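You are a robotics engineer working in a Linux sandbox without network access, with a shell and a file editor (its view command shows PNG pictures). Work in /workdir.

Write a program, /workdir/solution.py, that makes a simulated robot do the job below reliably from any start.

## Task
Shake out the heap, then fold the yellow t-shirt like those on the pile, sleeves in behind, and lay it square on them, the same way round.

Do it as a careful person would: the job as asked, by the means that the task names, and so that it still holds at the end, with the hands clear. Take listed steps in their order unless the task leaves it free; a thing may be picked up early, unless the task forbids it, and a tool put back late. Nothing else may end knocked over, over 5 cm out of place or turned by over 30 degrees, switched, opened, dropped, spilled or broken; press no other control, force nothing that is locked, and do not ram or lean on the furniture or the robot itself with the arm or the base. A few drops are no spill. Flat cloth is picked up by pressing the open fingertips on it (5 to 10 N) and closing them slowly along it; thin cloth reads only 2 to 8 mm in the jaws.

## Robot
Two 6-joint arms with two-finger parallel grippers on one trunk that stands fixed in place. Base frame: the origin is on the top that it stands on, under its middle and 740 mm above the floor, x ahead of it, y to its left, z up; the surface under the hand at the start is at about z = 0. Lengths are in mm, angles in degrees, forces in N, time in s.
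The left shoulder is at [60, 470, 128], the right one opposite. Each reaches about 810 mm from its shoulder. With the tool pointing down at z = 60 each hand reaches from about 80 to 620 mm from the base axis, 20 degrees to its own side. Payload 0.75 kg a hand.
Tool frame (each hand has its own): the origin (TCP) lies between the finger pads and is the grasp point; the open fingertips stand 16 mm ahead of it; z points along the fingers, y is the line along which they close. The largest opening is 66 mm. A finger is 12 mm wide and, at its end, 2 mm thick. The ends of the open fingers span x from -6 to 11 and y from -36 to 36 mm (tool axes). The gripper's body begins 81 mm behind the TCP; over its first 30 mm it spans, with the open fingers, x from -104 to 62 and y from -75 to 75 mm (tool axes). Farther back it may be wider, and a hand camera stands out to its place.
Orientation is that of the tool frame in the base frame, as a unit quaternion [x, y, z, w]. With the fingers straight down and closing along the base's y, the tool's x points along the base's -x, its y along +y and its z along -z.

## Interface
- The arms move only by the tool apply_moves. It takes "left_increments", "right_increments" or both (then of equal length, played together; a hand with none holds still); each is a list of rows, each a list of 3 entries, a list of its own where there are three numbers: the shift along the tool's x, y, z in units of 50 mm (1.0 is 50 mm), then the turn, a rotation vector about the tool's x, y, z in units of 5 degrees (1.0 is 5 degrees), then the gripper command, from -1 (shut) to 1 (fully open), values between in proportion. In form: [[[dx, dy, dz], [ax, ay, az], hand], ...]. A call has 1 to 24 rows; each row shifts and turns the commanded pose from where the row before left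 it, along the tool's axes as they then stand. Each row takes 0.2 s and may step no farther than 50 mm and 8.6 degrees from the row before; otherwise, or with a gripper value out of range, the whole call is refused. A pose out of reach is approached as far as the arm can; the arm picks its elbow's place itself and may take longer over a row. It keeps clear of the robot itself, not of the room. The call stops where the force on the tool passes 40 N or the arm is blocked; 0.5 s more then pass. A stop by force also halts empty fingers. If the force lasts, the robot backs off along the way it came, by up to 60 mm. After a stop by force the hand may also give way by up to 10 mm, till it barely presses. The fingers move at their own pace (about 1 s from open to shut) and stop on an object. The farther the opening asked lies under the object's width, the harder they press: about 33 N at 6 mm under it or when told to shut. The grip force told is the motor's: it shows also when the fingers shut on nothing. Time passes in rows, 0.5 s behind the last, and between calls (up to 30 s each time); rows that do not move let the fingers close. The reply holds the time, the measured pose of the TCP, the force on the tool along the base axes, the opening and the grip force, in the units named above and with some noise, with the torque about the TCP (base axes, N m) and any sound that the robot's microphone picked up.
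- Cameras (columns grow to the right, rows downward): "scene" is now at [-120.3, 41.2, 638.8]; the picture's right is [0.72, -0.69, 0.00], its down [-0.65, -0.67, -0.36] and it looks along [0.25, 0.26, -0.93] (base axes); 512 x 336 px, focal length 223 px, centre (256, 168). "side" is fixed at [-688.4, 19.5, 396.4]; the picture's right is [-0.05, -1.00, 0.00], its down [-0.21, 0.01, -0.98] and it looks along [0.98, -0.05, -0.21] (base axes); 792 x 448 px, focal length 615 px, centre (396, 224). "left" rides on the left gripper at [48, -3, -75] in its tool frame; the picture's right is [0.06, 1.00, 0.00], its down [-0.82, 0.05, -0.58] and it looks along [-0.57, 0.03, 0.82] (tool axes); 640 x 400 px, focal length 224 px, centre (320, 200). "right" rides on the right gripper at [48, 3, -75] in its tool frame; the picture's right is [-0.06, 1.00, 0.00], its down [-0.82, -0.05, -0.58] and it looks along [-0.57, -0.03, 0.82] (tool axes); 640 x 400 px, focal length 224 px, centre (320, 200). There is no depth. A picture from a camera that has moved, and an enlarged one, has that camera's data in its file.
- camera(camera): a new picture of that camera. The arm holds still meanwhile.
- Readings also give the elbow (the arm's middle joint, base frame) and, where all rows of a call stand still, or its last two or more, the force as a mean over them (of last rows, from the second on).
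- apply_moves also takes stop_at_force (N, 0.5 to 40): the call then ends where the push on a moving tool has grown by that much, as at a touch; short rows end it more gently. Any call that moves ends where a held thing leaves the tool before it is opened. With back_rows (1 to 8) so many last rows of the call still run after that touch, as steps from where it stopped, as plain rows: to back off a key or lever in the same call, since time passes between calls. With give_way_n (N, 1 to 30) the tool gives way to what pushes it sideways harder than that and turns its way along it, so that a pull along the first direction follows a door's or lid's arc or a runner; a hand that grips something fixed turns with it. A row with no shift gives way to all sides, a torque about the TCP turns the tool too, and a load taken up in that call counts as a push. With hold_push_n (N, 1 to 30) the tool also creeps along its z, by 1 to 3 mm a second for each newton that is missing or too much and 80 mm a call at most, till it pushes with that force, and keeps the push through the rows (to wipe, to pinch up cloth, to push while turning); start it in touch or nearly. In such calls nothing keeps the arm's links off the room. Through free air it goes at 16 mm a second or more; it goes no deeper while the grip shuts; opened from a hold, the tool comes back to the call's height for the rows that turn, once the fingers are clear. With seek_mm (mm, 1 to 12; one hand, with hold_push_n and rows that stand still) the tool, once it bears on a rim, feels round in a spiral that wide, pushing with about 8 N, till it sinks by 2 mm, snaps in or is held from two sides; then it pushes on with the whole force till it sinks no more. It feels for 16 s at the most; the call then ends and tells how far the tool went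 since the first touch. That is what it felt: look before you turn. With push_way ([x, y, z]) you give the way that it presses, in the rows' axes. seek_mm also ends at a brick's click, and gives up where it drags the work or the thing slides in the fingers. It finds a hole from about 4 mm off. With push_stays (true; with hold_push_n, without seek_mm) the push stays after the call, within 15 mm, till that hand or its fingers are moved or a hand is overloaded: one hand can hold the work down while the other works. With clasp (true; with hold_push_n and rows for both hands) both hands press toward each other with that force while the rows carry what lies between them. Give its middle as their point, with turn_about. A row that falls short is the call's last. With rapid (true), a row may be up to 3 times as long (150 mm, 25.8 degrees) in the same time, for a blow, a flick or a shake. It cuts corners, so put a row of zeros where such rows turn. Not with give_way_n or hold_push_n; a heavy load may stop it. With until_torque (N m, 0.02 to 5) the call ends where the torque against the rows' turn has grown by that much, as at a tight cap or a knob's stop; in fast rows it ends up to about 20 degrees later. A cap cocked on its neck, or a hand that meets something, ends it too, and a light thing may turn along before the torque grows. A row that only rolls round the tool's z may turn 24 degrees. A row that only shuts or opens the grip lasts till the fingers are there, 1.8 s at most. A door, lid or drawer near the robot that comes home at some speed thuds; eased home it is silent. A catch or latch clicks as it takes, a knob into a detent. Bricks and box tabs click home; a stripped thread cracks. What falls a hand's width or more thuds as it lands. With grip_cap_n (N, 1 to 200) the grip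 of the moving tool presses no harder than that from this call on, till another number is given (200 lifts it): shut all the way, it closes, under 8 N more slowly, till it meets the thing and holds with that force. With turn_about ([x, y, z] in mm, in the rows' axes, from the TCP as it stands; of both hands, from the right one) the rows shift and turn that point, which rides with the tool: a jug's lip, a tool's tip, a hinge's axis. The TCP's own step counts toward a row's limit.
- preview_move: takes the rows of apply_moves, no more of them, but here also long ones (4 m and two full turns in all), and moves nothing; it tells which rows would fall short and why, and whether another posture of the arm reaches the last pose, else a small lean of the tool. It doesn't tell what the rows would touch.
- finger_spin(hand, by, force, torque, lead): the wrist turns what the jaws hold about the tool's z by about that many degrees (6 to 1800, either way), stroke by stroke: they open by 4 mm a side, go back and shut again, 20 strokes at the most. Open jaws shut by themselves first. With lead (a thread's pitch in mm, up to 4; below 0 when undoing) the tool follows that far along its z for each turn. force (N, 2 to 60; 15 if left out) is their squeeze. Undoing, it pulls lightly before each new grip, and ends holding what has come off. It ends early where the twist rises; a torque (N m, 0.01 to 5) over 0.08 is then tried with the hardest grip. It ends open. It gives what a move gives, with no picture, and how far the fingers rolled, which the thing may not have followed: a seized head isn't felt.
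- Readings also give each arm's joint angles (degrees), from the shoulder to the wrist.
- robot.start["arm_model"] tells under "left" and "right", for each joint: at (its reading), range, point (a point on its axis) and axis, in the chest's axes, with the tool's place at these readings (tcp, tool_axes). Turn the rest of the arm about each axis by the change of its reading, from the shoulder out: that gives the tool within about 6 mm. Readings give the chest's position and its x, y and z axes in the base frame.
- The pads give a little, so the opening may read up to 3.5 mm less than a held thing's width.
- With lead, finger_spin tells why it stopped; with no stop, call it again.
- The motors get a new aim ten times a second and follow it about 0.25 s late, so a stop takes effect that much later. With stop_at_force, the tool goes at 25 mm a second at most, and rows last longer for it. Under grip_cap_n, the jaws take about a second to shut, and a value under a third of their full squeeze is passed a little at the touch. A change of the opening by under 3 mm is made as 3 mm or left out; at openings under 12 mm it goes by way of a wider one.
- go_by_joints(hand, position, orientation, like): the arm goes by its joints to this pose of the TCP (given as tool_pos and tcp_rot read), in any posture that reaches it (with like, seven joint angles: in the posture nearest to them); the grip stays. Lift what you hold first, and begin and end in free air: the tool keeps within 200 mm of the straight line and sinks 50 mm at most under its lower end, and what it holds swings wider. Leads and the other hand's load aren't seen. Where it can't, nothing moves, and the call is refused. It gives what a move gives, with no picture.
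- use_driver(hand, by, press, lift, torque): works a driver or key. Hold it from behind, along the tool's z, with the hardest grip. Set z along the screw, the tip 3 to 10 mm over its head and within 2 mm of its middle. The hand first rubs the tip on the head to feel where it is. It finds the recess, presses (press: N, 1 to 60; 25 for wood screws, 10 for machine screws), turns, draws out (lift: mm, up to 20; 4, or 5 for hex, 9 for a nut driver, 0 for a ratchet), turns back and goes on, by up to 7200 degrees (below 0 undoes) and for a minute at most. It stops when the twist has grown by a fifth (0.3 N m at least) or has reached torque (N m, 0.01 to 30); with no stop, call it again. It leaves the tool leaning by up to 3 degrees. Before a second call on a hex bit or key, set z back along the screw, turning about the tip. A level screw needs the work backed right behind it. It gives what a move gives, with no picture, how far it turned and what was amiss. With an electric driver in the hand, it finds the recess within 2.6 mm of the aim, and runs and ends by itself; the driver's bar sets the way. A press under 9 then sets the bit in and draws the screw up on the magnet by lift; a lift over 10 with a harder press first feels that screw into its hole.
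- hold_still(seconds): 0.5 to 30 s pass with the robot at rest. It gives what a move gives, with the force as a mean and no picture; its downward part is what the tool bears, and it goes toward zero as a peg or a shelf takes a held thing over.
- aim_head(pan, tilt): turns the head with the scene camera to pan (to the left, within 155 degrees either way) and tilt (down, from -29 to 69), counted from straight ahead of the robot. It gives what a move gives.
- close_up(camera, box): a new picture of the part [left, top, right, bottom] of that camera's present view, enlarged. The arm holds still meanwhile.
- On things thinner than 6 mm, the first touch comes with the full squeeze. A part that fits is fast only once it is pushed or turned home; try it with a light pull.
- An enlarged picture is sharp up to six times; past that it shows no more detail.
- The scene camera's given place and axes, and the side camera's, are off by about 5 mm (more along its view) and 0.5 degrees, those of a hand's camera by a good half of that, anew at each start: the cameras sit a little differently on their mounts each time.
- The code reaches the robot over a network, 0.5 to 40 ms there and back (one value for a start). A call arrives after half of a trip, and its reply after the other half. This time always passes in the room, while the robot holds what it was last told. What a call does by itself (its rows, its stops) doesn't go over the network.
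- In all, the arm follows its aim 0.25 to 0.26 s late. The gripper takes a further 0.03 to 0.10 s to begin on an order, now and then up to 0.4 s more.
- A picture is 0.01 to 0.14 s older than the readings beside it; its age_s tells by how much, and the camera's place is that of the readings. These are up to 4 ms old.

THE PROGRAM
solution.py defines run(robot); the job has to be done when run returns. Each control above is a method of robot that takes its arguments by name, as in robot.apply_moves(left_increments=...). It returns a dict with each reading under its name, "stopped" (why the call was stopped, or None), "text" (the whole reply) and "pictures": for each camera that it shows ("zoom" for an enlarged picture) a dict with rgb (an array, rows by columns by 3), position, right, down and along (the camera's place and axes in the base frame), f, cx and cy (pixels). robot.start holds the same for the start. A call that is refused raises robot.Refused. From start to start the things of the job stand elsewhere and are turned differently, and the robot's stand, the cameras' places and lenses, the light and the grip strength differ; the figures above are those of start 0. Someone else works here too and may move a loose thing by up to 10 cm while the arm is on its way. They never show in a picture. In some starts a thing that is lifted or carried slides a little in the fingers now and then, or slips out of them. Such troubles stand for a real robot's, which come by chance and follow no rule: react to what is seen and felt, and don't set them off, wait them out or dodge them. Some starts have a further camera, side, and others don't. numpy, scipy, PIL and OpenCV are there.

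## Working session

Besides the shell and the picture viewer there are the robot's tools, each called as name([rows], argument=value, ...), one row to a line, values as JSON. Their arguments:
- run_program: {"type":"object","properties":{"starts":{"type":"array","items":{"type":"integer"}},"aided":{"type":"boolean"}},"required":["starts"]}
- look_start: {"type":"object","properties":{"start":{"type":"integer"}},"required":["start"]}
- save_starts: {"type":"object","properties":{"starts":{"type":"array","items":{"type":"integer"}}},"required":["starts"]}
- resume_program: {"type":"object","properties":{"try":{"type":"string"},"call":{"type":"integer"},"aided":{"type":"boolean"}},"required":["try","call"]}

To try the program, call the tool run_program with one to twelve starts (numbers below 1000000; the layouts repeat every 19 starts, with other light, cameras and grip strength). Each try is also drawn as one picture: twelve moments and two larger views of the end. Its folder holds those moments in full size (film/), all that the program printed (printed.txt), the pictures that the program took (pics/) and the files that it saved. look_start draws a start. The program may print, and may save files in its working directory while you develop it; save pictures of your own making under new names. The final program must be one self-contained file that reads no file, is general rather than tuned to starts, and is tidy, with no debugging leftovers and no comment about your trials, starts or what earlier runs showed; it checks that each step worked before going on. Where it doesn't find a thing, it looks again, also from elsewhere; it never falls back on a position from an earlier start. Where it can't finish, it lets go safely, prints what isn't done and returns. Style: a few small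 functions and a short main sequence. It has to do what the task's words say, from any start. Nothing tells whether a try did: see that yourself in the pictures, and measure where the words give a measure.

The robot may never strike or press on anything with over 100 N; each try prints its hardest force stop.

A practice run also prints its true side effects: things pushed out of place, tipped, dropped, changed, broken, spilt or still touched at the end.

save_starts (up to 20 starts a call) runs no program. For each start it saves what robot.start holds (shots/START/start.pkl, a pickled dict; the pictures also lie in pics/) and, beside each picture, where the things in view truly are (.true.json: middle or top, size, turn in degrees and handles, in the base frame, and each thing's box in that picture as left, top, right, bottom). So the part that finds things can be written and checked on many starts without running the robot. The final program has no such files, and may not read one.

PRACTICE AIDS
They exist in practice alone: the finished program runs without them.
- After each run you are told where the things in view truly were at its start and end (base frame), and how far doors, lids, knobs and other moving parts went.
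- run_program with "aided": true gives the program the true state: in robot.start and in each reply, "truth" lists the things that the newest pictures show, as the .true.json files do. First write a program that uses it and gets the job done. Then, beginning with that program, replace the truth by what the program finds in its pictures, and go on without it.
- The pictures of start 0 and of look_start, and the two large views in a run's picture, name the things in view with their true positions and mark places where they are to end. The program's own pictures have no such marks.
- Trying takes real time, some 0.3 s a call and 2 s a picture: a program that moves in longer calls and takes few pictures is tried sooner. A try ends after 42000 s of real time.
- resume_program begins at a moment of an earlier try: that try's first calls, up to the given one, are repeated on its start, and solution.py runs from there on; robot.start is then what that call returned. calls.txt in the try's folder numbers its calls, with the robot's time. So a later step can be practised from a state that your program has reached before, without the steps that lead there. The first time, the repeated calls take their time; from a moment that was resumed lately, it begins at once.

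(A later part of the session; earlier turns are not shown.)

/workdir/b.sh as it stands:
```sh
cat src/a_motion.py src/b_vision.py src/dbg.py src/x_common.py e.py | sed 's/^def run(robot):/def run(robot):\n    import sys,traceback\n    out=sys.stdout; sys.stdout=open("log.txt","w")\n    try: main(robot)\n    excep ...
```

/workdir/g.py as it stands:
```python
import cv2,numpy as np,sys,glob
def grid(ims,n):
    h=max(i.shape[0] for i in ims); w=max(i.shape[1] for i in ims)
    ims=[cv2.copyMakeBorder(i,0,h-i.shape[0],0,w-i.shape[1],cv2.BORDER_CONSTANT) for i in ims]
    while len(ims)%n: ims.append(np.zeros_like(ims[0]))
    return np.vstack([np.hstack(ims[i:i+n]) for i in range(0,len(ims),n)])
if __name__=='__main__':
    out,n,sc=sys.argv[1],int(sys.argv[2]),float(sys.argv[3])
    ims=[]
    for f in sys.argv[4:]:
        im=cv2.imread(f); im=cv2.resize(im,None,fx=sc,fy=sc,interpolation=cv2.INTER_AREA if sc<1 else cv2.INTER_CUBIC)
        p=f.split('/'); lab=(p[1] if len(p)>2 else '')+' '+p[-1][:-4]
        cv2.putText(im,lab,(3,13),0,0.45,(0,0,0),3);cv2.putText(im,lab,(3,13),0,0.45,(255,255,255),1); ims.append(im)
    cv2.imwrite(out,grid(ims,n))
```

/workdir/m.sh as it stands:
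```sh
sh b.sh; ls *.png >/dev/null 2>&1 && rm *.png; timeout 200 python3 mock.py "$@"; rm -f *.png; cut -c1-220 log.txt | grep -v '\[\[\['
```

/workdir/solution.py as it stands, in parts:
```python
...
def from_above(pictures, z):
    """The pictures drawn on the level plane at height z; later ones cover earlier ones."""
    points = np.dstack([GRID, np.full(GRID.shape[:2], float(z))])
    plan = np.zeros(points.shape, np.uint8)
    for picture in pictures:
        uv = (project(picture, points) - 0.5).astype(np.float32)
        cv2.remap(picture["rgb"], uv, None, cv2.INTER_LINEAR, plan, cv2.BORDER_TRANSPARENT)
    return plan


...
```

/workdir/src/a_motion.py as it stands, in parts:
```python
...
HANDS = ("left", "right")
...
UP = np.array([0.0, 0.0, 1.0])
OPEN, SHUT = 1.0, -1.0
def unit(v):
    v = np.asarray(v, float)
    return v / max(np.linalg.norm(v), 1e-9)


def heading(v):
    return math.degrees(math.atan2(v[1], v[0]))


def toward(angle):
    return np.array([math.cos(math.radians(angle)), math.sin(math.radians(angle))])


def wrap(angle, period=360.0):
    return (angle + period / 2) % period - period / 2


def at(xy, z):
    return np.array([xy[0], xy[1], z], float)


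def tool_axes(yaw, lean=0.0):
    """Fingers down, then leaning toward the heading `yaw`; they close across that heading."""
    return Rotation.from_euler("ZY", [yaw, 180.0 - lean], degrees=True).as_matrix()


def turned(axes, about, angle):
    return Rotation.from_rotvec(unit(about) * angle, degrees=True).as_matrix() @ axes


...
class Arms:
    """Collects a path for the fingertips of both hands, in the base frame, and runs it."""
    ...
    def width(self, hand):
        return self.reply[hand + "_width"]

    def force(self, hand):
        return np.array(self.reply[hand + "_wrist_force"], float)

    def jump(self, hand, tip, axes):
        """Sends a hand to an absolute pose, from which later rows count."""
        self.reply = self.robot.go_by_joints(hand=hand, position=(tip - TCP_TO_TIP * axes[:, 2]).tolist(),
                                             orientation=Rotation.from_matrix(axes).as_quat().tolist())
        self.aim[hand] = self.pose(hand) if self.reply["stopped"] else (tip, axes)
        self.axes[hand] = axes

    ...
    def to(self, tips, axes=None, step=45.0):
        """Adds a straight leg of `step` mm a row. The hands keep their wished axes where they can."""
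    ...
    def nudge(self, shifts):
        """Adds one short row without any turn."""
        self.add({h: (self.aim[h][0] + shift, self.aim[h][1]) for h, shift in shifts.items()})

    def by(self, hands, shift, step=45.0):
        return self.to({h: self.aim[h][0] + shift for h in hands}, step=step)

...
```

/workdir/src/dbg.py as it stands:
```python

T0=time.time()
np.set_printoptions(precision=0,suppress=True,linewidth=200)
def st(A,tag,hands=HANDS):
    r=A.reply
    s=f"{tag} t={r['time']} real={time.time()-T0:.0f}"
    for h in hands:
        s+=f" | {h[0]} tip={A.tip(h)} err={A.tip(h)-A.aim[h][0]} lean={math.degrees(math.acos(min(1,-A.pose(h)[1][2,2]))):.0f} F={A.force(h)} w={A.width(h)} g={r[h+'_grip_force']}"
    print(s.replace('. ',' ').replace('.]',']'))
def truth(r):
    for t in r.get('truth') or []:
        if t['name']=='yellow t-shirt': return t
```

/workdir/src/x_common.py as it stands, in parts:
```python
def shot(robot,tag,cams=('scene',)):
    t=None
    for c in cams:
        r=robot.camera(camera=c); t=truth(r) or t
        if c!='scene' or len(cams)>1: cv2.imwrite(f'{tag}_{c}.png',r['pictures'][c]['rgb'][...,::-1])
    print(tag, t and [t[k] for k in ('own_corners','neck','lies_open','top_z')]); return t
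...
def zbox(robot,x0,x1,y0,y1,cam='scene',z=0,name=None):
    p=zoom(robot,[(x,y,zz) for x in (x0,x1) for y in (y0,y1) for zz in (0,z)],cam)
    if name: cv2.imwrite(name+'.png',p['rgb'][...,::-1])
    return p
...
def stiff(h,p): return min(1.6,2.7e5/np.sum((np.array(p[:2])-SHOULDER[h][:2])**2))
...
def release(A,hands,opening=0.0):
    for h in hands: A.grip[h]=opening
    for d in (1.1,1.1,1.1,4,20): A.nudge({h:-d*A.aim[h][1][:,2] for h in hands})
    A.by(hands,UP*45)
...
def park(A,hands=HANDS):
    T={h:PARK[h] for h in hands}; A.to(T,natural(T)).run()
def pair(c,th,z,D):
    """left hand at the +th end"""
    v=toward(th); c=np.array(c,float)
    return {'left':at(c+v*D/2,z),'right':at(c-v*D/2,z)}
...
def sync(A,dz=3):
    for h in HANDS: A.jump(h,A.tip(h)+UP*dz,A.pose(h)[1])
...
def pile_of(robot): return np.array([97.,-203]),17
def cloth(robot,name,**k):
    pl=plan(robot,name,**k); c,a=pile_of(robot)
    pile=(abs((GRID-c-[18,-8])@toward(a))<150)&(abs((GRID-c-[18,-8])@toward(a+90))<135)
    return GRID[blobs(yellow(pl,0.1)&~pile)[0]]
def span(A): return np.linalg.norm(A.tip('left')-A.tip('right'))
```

```bash
cd /workdir
cat > e.py <<'E'
def run(robot):
    A=Arms(robot); sync(A)
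    P=cloth(robot,'lay2')
    a=2; u,v=toward(a),toward(a+90); S,T=P@u,P@v
    top=np.percentile(S,99.5); hem=np.percentile(S,1); s=(top+hem)/2-8; Q=T[abs(S-s)<10]; print(top,hem,s,Q.min(),Q.max())
    R={'left':tool_axes(a-90,25),'right':tool_axes(a+90,15)}
    def see(n):
        st(A,n); shot(robot,n,('side','left','right'))
    spots={'left':at(s*u+(Q.max()-28)*v,9),'right':at(s*u+(Q.min()+25)*v,0)}
    for k in range(2):
        A.grip={h:OPEN for h in HANDS}
        for dz in ((70,27,9,0) if k==0 else (0,1.5,3,6,12,6,0)): A.to({h:spots[h]+UP*dz for h in HANDS},R)
        A.run(); st(A,'down')
        A.nudge({h:-UP*(np.clip((10-A.force(h)[2])/stiff(h,spots[h]),-6,12)+(3 if A.force(h)[2]<6 else 0)) for h in HANDS})
        A.grip={h:SHUT for h in HANDS}
        for dz in (-1.1,-1.1,-1.1,1.1,-1.1,1.1): A.nudge({h:UP*dz for h in spots})
        A.run(); see(f'p{k}')
        if min(A.width(h) for h in HANDS)>6.5: break
    D=span(A)+6; m=s*u+(Q.min()+Q.max())/2*v
    c,b=pile_of(robot); w=toward(b); H=178
    def pr(*k):
        T=pair(*k); return {'left':T['left']+UP*8,'right':T['right']-UP*4}
    A.to(pr(m+u*25,a+90,70,D),step=35).to(pr(m+u*120,a+90,H+5,D),step=35).run(); see('t0')
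    A.to(pr(m-u*190,a+90,H-15,D),step=35).run(); see('t1')
    A.to(pr(m-u*90-v*40,a+90,H,D),step=35).to(pr(c+w*160,b+90,H,D),step=35).run(); see('t2')
    R={'left':turned(tool_axes(b-90),at(toward(-140-90),0),35),'right':tool_axes(b+90,5)}
    A.to(pr(c+w*20,b+90,H,D),R,step=35).to(pr(c-w*85,b+90,95,D),step=30).to(pr(c-w*102,b+90,66,D),step=25).run(); see('t3')
    release(A,HANDS,-0.1); A.by(HANDS,np.array([60,0,100.])); park(A); shot(robot,'end')
    zbox(robot,c[0]-190,c[0]+190,c[1]-190,c[1]+190,z=60,name='end_top'); zbox(robot,c[0]-190,c[0]+190,c[1]-190,c[1]+190,z=100,cam='side',name='end_side')
E
sh b.sh
```

```text
(no output)
```

resume_program(try="012_start1", call=64, aided=true)

```text
start 1: the program ran to its end; ended at 124 s after 37 calls; force stops 0; side effects: none; picture: runs/017_start1/film.png
truly, at the start (base frame, mm): yellow t-shirt middle [79.0, 212.0, 36.0], its own corners (two of the hem, then the upper outer ends) [[6.0, 216.0, 3.0], [91.0, 233.0, 20.0], [95.0, 111.0, 1.0], [25.0, 289.0, 1.0]], the middle of its top edge [171.0, 164.0, 3.0], 17% lying open; folded yellow t-shirt middle [97.0, -203.0, 31.0], turned -73.0 degrees; folded yellow t-shirt middle [106.0, -190.0, 10.0], turned -76.0 degrees
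truly, at the end (base frame, mm): yellow t-shirt middle [74.0, -210.0, 50.0], its own corners (two of the hem, then the upper outer ends) [[153.0, -93.0, 46.0], [180.0, -243.0, 60.0], [169.0, -247.0, 52.0], [136.0, -214.0, 47.0]], the middle of its top edge [183.0, -162.0, 47.0], 32% lying open; folded yellow t-shirt middle [97.0, -203.0, 31.0], turned -73.0 degrees; folded yellow t-shirt middle [106.0, -190.0, 10.0], turned -76.0 degrees
```

```bash
cd /workdir; R=runs/017_start1; cut -c1-260 $R/log.txt;  python3 g.py v/b.png 4 0.7 $R/p?_left.png $R/p?_right.png $R/t[0-3]_side.png $R/t0_left.png $R/t0_right.png $R/end_top.png $R/end_side.png
```

```text
lay2 [[[82.0, 134.0, 2.0], [103.0, 45.0, 1.0], [482.0, 133.0, 6.0], [448.0, 64.0, 1.0]], [563.0, 137.0, 2.0], 0.53, 30.0]
580.0864998908361 100.25839353996643 332.17244671540124 6.262803994303403 212.83530429428714
down t=100.3 real=82 | l tip=[327 196  12] err=[1 0 3] lean=25 F=[ 1  2 10] w=65.9 g=0.0 | r tip=[333  43   5] err=[ 2 -0  5] lean=19 F=[ 4  4 12] w=65.4 g=0.1
p0 t=102.3 real=129 | l tip=[328 194  10] err=[ 2 -2  3] lean=25 F=[ 5 -2 10] w=5.8 g=17.8 | r tip=[333  44   1] err=[2 1 1] lean=20 F=[ 6  6 10] w=5.8 g=10.3
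p0 [[[104.0, 158.0, 2.0], [107.0, 45.0, 1.0], [471.0, 129.0, 7.0], [439.0, 63.0, 1.0]], [549.0, 121.0, 2.0], 0.51, 27.0]
down t=104.5 real=184 | l tip=[326 197  12] err=[1 1 3] lean=25 F=[ 0  1 10] w=65.9 g=0.6 | r tip=[325  48   5] err=[-6  5  5] lean=20 F=[-2  1  9] w=65.0 g=0.1
p1 t=106.5 real=232 | l tip=[327 195  10] err=[ 1 -1  3] lean=25 F=[-0 -1  9] w=5.8 g=13.4 | r tip=[334  44   0] err=[4 1 3] lean=20 F=[3 2 8] w=5.0 g=4.0
p1 [[[105.0, 159.0, 2.0], [110.0, 43.0, 2.0], [464.0, 135.0, 6.0], [438.0, 63.0, 1.0]], [542.0, 134.0, 2.0], 0.49, 29.0]
t0 t=108.7 real=294 | l tip=[440 204 184] err=[-5 -0 -7] lean=25 F=[-11   3  -5] w=4.8 g=33.6 | r tip=[447  47 167] err=[ -4   1 -12] lean=31 F=[-15 -15  -6] w=3.2 g=33.1
t0 [[[342.0, 181.0, 2.0], [332.0, 64.0, 2.0], [421.0, 78.0, 1.0], [422.0, 101.0, 27.0]], [542.0, 136.0, 2.0], 0.26, 200.0]
t1 t=111.3 real=364 | l tip=[140 192 163] err=[ 5 -1 -8] lean=15 F=[ 5 -9  1] w=4.6 g=33.3 | r tip=[144  36 140] err=[  3   0 -19] lean=30 F=[ 3 13 -0] w=3.2 g=33.2
t1 [[[250.0, 191.0, 2.0], [253.0, 59.0, 9.0], [231.0, 74.0, 9.0], [181.0, 98.0, 7.0]], [271.0, 149.0, 2.0], 0.22, 180.0]
t2 t=114.4 real=455 | l tip=[227 -77 175] err=[ -0   4 -11] lean=24 F=[-5 14 -5] w=4.6 g=33.1 | r tip=[ 274 -229  166] err=[ 0  3 -8] lean=14 F=[7 6 2] w=3.2 g=33.1
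t2 [[[261.0, -41.0, 2.0], [310.0, -177.0, 13.0], [279.0, -178.0, 10.0], [243.0, -160.0, 11.0]], [309.0, -102.0, 2.0], 0.17, 197.0]
t3 t=118.2 real=562 | l tip=[ -21 -157   70] err=[ 3  1 -4] lean=34 F=[ 0 -4  5] w=4.6 g=32.5 | r tip=[  23 -307   64] err=[0 1 2] lean=5 F=[0 1 5] w=3.2 g=32.2
t3 [[[153.0, -93.0, 47.0], [180.0, -243.0, 61.0], [169.0, -247.0, 52.0], [136.0, -214.0, 46.0]], [183.0, -162.0, 47.0], 0.3, 86.0]
end [[[153.0, -93.0, 46.0], [180.0, -243.0, 60.0], [169.0, -247.0, 52.0], [136.0, -214.0, 47.0]], [183.0, -162.0, 47.0], 0.32, 74.0]
```

View /workdir/v/b.png

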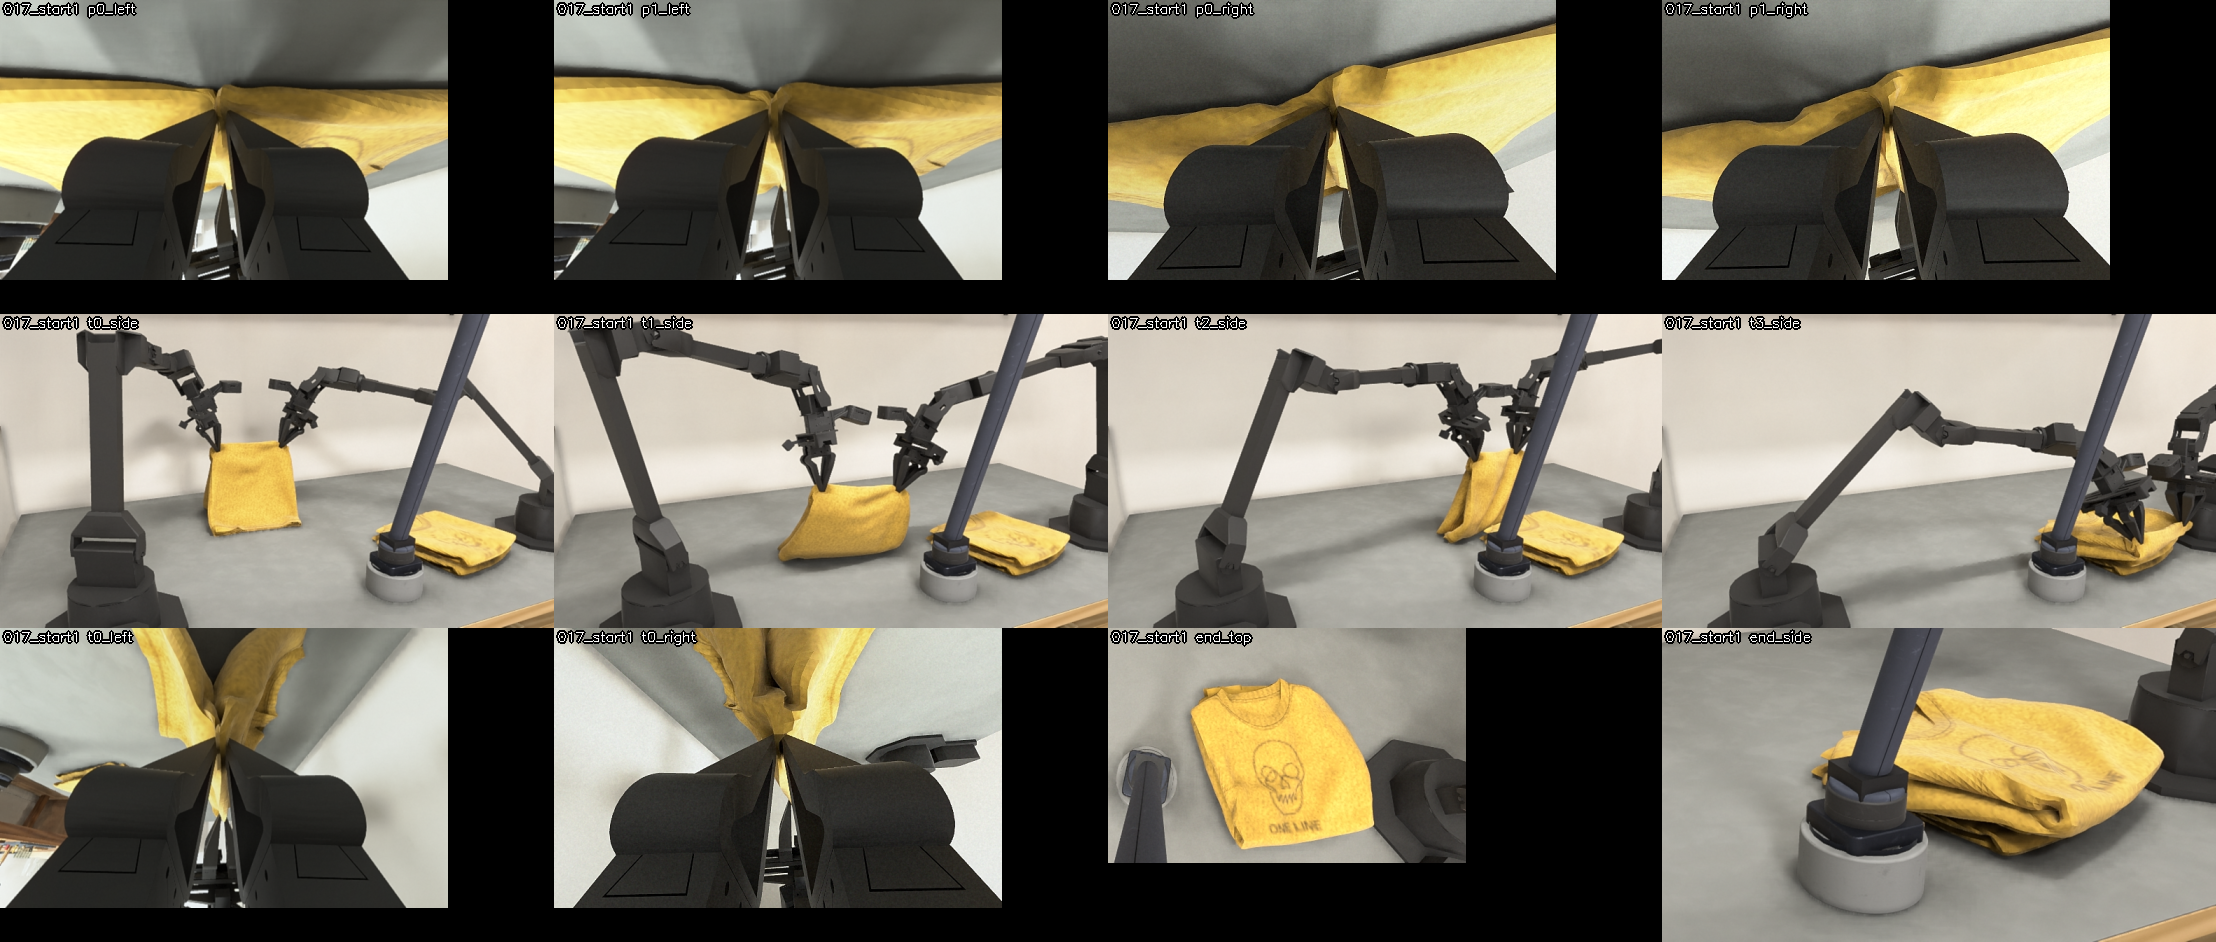

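```bash
cd /workdir; cp e.py e017.py
mkdir -p old; cp -r src old/src_exp; cp b.sh m.sh old/; mv e0*.py old/
cat > src/b_vision.py <<'E'


def project(picture, points):
    d = np.asarray(points, float) - picture["position"]
    depth = np.maximum(d @ picture["along"], 1.0)
    return np.stack([picture["cx"] + picture["f"] * (d @ picture["right"]) / depth,
                     picture["cy"] + picture["f"] * (d @ picture["down"]) / depth], -1)


def on_level(picture, pixel, z):
    """The point at height z that a pixel shows."""
    ray = picture["along"] + np.dot(np.subtract(pixel, (picture["cx"], picture["cy"])) / picture["f"],
                                    [picture["right"], picture["down"]])
    return picture["position"] + ray * (z - picture["position"][2]) / ray[2]


def from_above(pictures, z):
    """The pictures drawn on the level plane at height z; later ones cover earlier ones."""
    points = np.dstack([GRID, np.full(GRID.shape[:2], float(z))])
    plan = np.zeros(points.shape, np.uint8)
    for picture in pictures:
        uv = (project(picture, points) - 0.5).astype(np.float32)
        cv2.remap(picture["rgb"], uv, None, cv2.INTER_LINEAR, plan, cv2.BORDER_TRANSPARENT)
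    return plan


def yellow(plan):
    """Where the plan is clearly yellower than the table."""
    rgb = cv2.GaussianBlur(plan.astype(np.float32), (0, 0), 0.8)
    warm = (rgb[..., 0] + rgb[..., 1]) / 2
    yellowness = (warm - rgb[..., 2]) / np.maximum(warm, 90.0)
    return ndimage.binary_opening(yellowness > 0.29 + 0.6 * np.percentile(yellowness[warm > 90], 40))


def blobs(mask, least=2500.0):
    labels, count = ndimage.label(mask)
    areas = np.bincount(labels.ravel()) * CELL**2
    return [ndimage.binary_fill_holes(labels == k) for k in np.argsort(-areas) if k and areas[k] >= least]


def ink(plan, mask):
    """The points of fine dark lines on the cloth."""
    red = cv2.GaussianBlur(plan[..., 0].astype(np.float32), (0, 0), 0.5)
    around = cv2.morphologyEx(red, cv2.MORPH_CLOSE, np.ones((5, 5)))
    return GRID[(red < 0.88 * around) & ndimage.binary_erosion(mask, iterations=6)]


def pile_in(mask):
    """Middle and collar heading of the blob that looks most like a folded shirt, or None.

    The camera also sees the pile's left flank, so the width is counted from its right edge."""
    best, found = 0.84, None
    for blob in blobs(mask):
        points = GRID[blob]
        _, size, angle = cv2.minAreaRect(points.astype(np.float32))
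        filled = len(points) * CELL**2 / (size[0] * size[1])
        if filled > best and 195 < min(size) and max(size) < 275:
            angle = wrap(angle, 90.0)
            along, across = toward(angle), toward(angle + 90)
            middle = np.percentile(points @ along, [0.5, 99.5]).mean() * along
            best, found = filled, (middle + (np.percentile(points @ across, 0.5) + FOLDED_WIDTH / 2 - 3) * across, angle)
    return found


def corner_near(points, guess, way, inset, reach=70.0):
    """Where to pinch the corner that points along `way`, and the heading along which the fingers close."""
    near = points[np.linalg.norm(points - guess, axis=1) < reach]
    if len(near) < 30:
        raise Mishap("a corner of the shirt is not where it should be")
    corner = near[np.argmax(near @ way)]
    inward = unit(points[np.linalg.norm(points - corner, axis=1) < 50].mean(0) - corner)
    return corner + inset * inward, heading(inward) + 90


def pattern_depth(points):
    """How far points lie inside the shirt's pattern; 0 outside."""
    shape = np.zeros((200, 200), np.uint8)
    cv2.fillPoly(shape, [np.int32((PATTERN[:, ::-1] + 300) / 4)], 1)
    index = np.clip((points + 300) / 4, 0, 199).astype(np.int16)
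    return 4 * cv2.distanceTransform(shape, cv2.DIST_L2, 3)[index[..., 0], index[..., 1]]


def fit_draped(cloth, left, right):
    """Matches the pattern, doubled along the line between the hands, to the cloth that trails from them.

    Gives the overlap and, for both hem corners and both cuffs, the place, the way it points and whether it lies free."""
    span, middle, along = np.linalg.norm(left - right), (left + right) / 2, unit(left - right)
    frame = np.array([along, [-along[1], along[0]]])
    probes = np.mgrid[-350:351:12, 24:460:12].reshape(2, -1).T.astype(np.float32)
    seen = ndimage.map_coordinates(cloth, ((GRID[0, 0] - middle - probes @ frame) / CELL).T, order=0)
    rim = np.mgrid[10:500:16, -256:257:16].reshape(2, -1).T.astype(np.float32)
    rim = rim[(pattern_depth(rim) > 4) & (pattern_depth(rim) < 24)]
    first, second = (rim[k] for k in np.nonzero(abs(np.linalg.norm(rim[:, None] - rim, axis=2) - span - 15) < 45))
    if not len(first):
        return 0.0, []
    ways = (first - second) / np.linalg.norm(first - second, axis=1, keepdims=True)
    frames, middles = np.stack([ways, ways[:, ::-1] * np.float32([-1, 1])], 1), (first + second)[:, None] / 2
    covered = sum(pattern_depth(middles + probes * np.float32([1, side]) @ frames) for side in (1, -1)) > 0
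    overlap = (covered & seen).sum(1) / np.maximum((covered | seen).sum(1), 1)
    k = np.argmax(overlap)
    corners = []
    for place, way in CORNERS:
        place, way = frames[k] @ (place - middles[k, 0]), frames[k] @ way
        free = pattern_depth(middles[k, 0] + place * [1, -1] @ frames[k]) == 0 and abs(place[1]) > 70
        side = [1, np.sign(place[1])]
        corners.append(Corner(middle + place * side @ frame, way * side @ frame, free))
    return overlap[k], corners
E
cat > /tmp/h.py <<'E'
import collections
exec(open('/workdir/src/a_motion.py').read())
CELL=2.0
GRID = np.stack(np.meshgrid(np.arange(740, -80, -CELL), np.arange(620, -560, -CELL), indexing="ij"), -1)
HALF=np.array([(0,175),(288,179),(285,212),(375,259),(450,148),(488,62),(478,0)],float)
PATTERN=np.vstack([HALF,HALF[-2::-1]*[1,-1]])
CORNERS=[(np.array(p)*[1,s],unit(w)*[1,s]) for p,w in (((0,175),(-1,1)),((350,246),(0,1))) for s in (1,-1)]
Corner=collections.namedtuple('Corner','place way free'); FOLDED_WIDTH=215
exec(open('/workdir/src/b_vision.py').read())
E
cat > /tmp/i.py <<'E'
import sys,glob,re,time; sys.path.insert(0,'/workdir')
exec(open('/tmp/h.py').read())
from g import grid
ims=[]
for s in (0,2,3,4,5,6,7,8,11,17,18):
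    L=[l for l in open(f'runs/007_start{s}/log.txt') if l.startswith('laid')]
    for k,f in enumerate(sorted(glob.glob(f'runs/007_start{s}/spread?.png'))):
        p=[np.array(x.split(),float)[:2] for x in re.findall(r'[lr] \w+=\[([^\]]*)\]',L[k])]
        pl=cv2.imread(f)[...,::-1].copy(); m=blobs(yellow(pl))[0]; t=time.time()
        o,C=fit_draped(m,p[0]+[12,0],p[1]+[12,0]); t=time.time()-t
        im=pl[...,::-1].copy(); px=lambda q:tuple(np.int32((GRID[0,0]-q)[::-1]/2))
        I=ink(pl,m)
        for q in I: im[px(q)[::-1]]=(255,0,0)
        for i,c in enumerate(C): cv2.circle(im,px(c.place),6,(0,0,255) if i<2 else (0,160,0),-1 if c.free else 1); cv2.line(im,px(c.place),px(c.place+30*c.way),(0,0,0))
        im=im[50:330,60:410].copy(); cv2.putText(im,f'{s}/{k} {o:.2f} ink{len(I)} {t:.1f}s',(3,270),0,.55,(255,0,255),2); ims.append(im)
cv2.imwrite('v/a.png',grid(ims,6))
E
grep -m1 laid runs/007_start0/log.txt; python3 /tmp/i.py
```

```text
laid t=49.8 real=1383 stop=None | l pos=[553.2 397.3  45.2] err=[-6.8 -2.7  0.2] F=[-10.3  -0.3   1.4] w=4.0 g=8.0 | r pos=[ 553.4 -101.4   30.9] err=[ -6.6  -1.4 -14.1] F=[-16.  -10.9  -0.8] w=2.9 g=33.0
```

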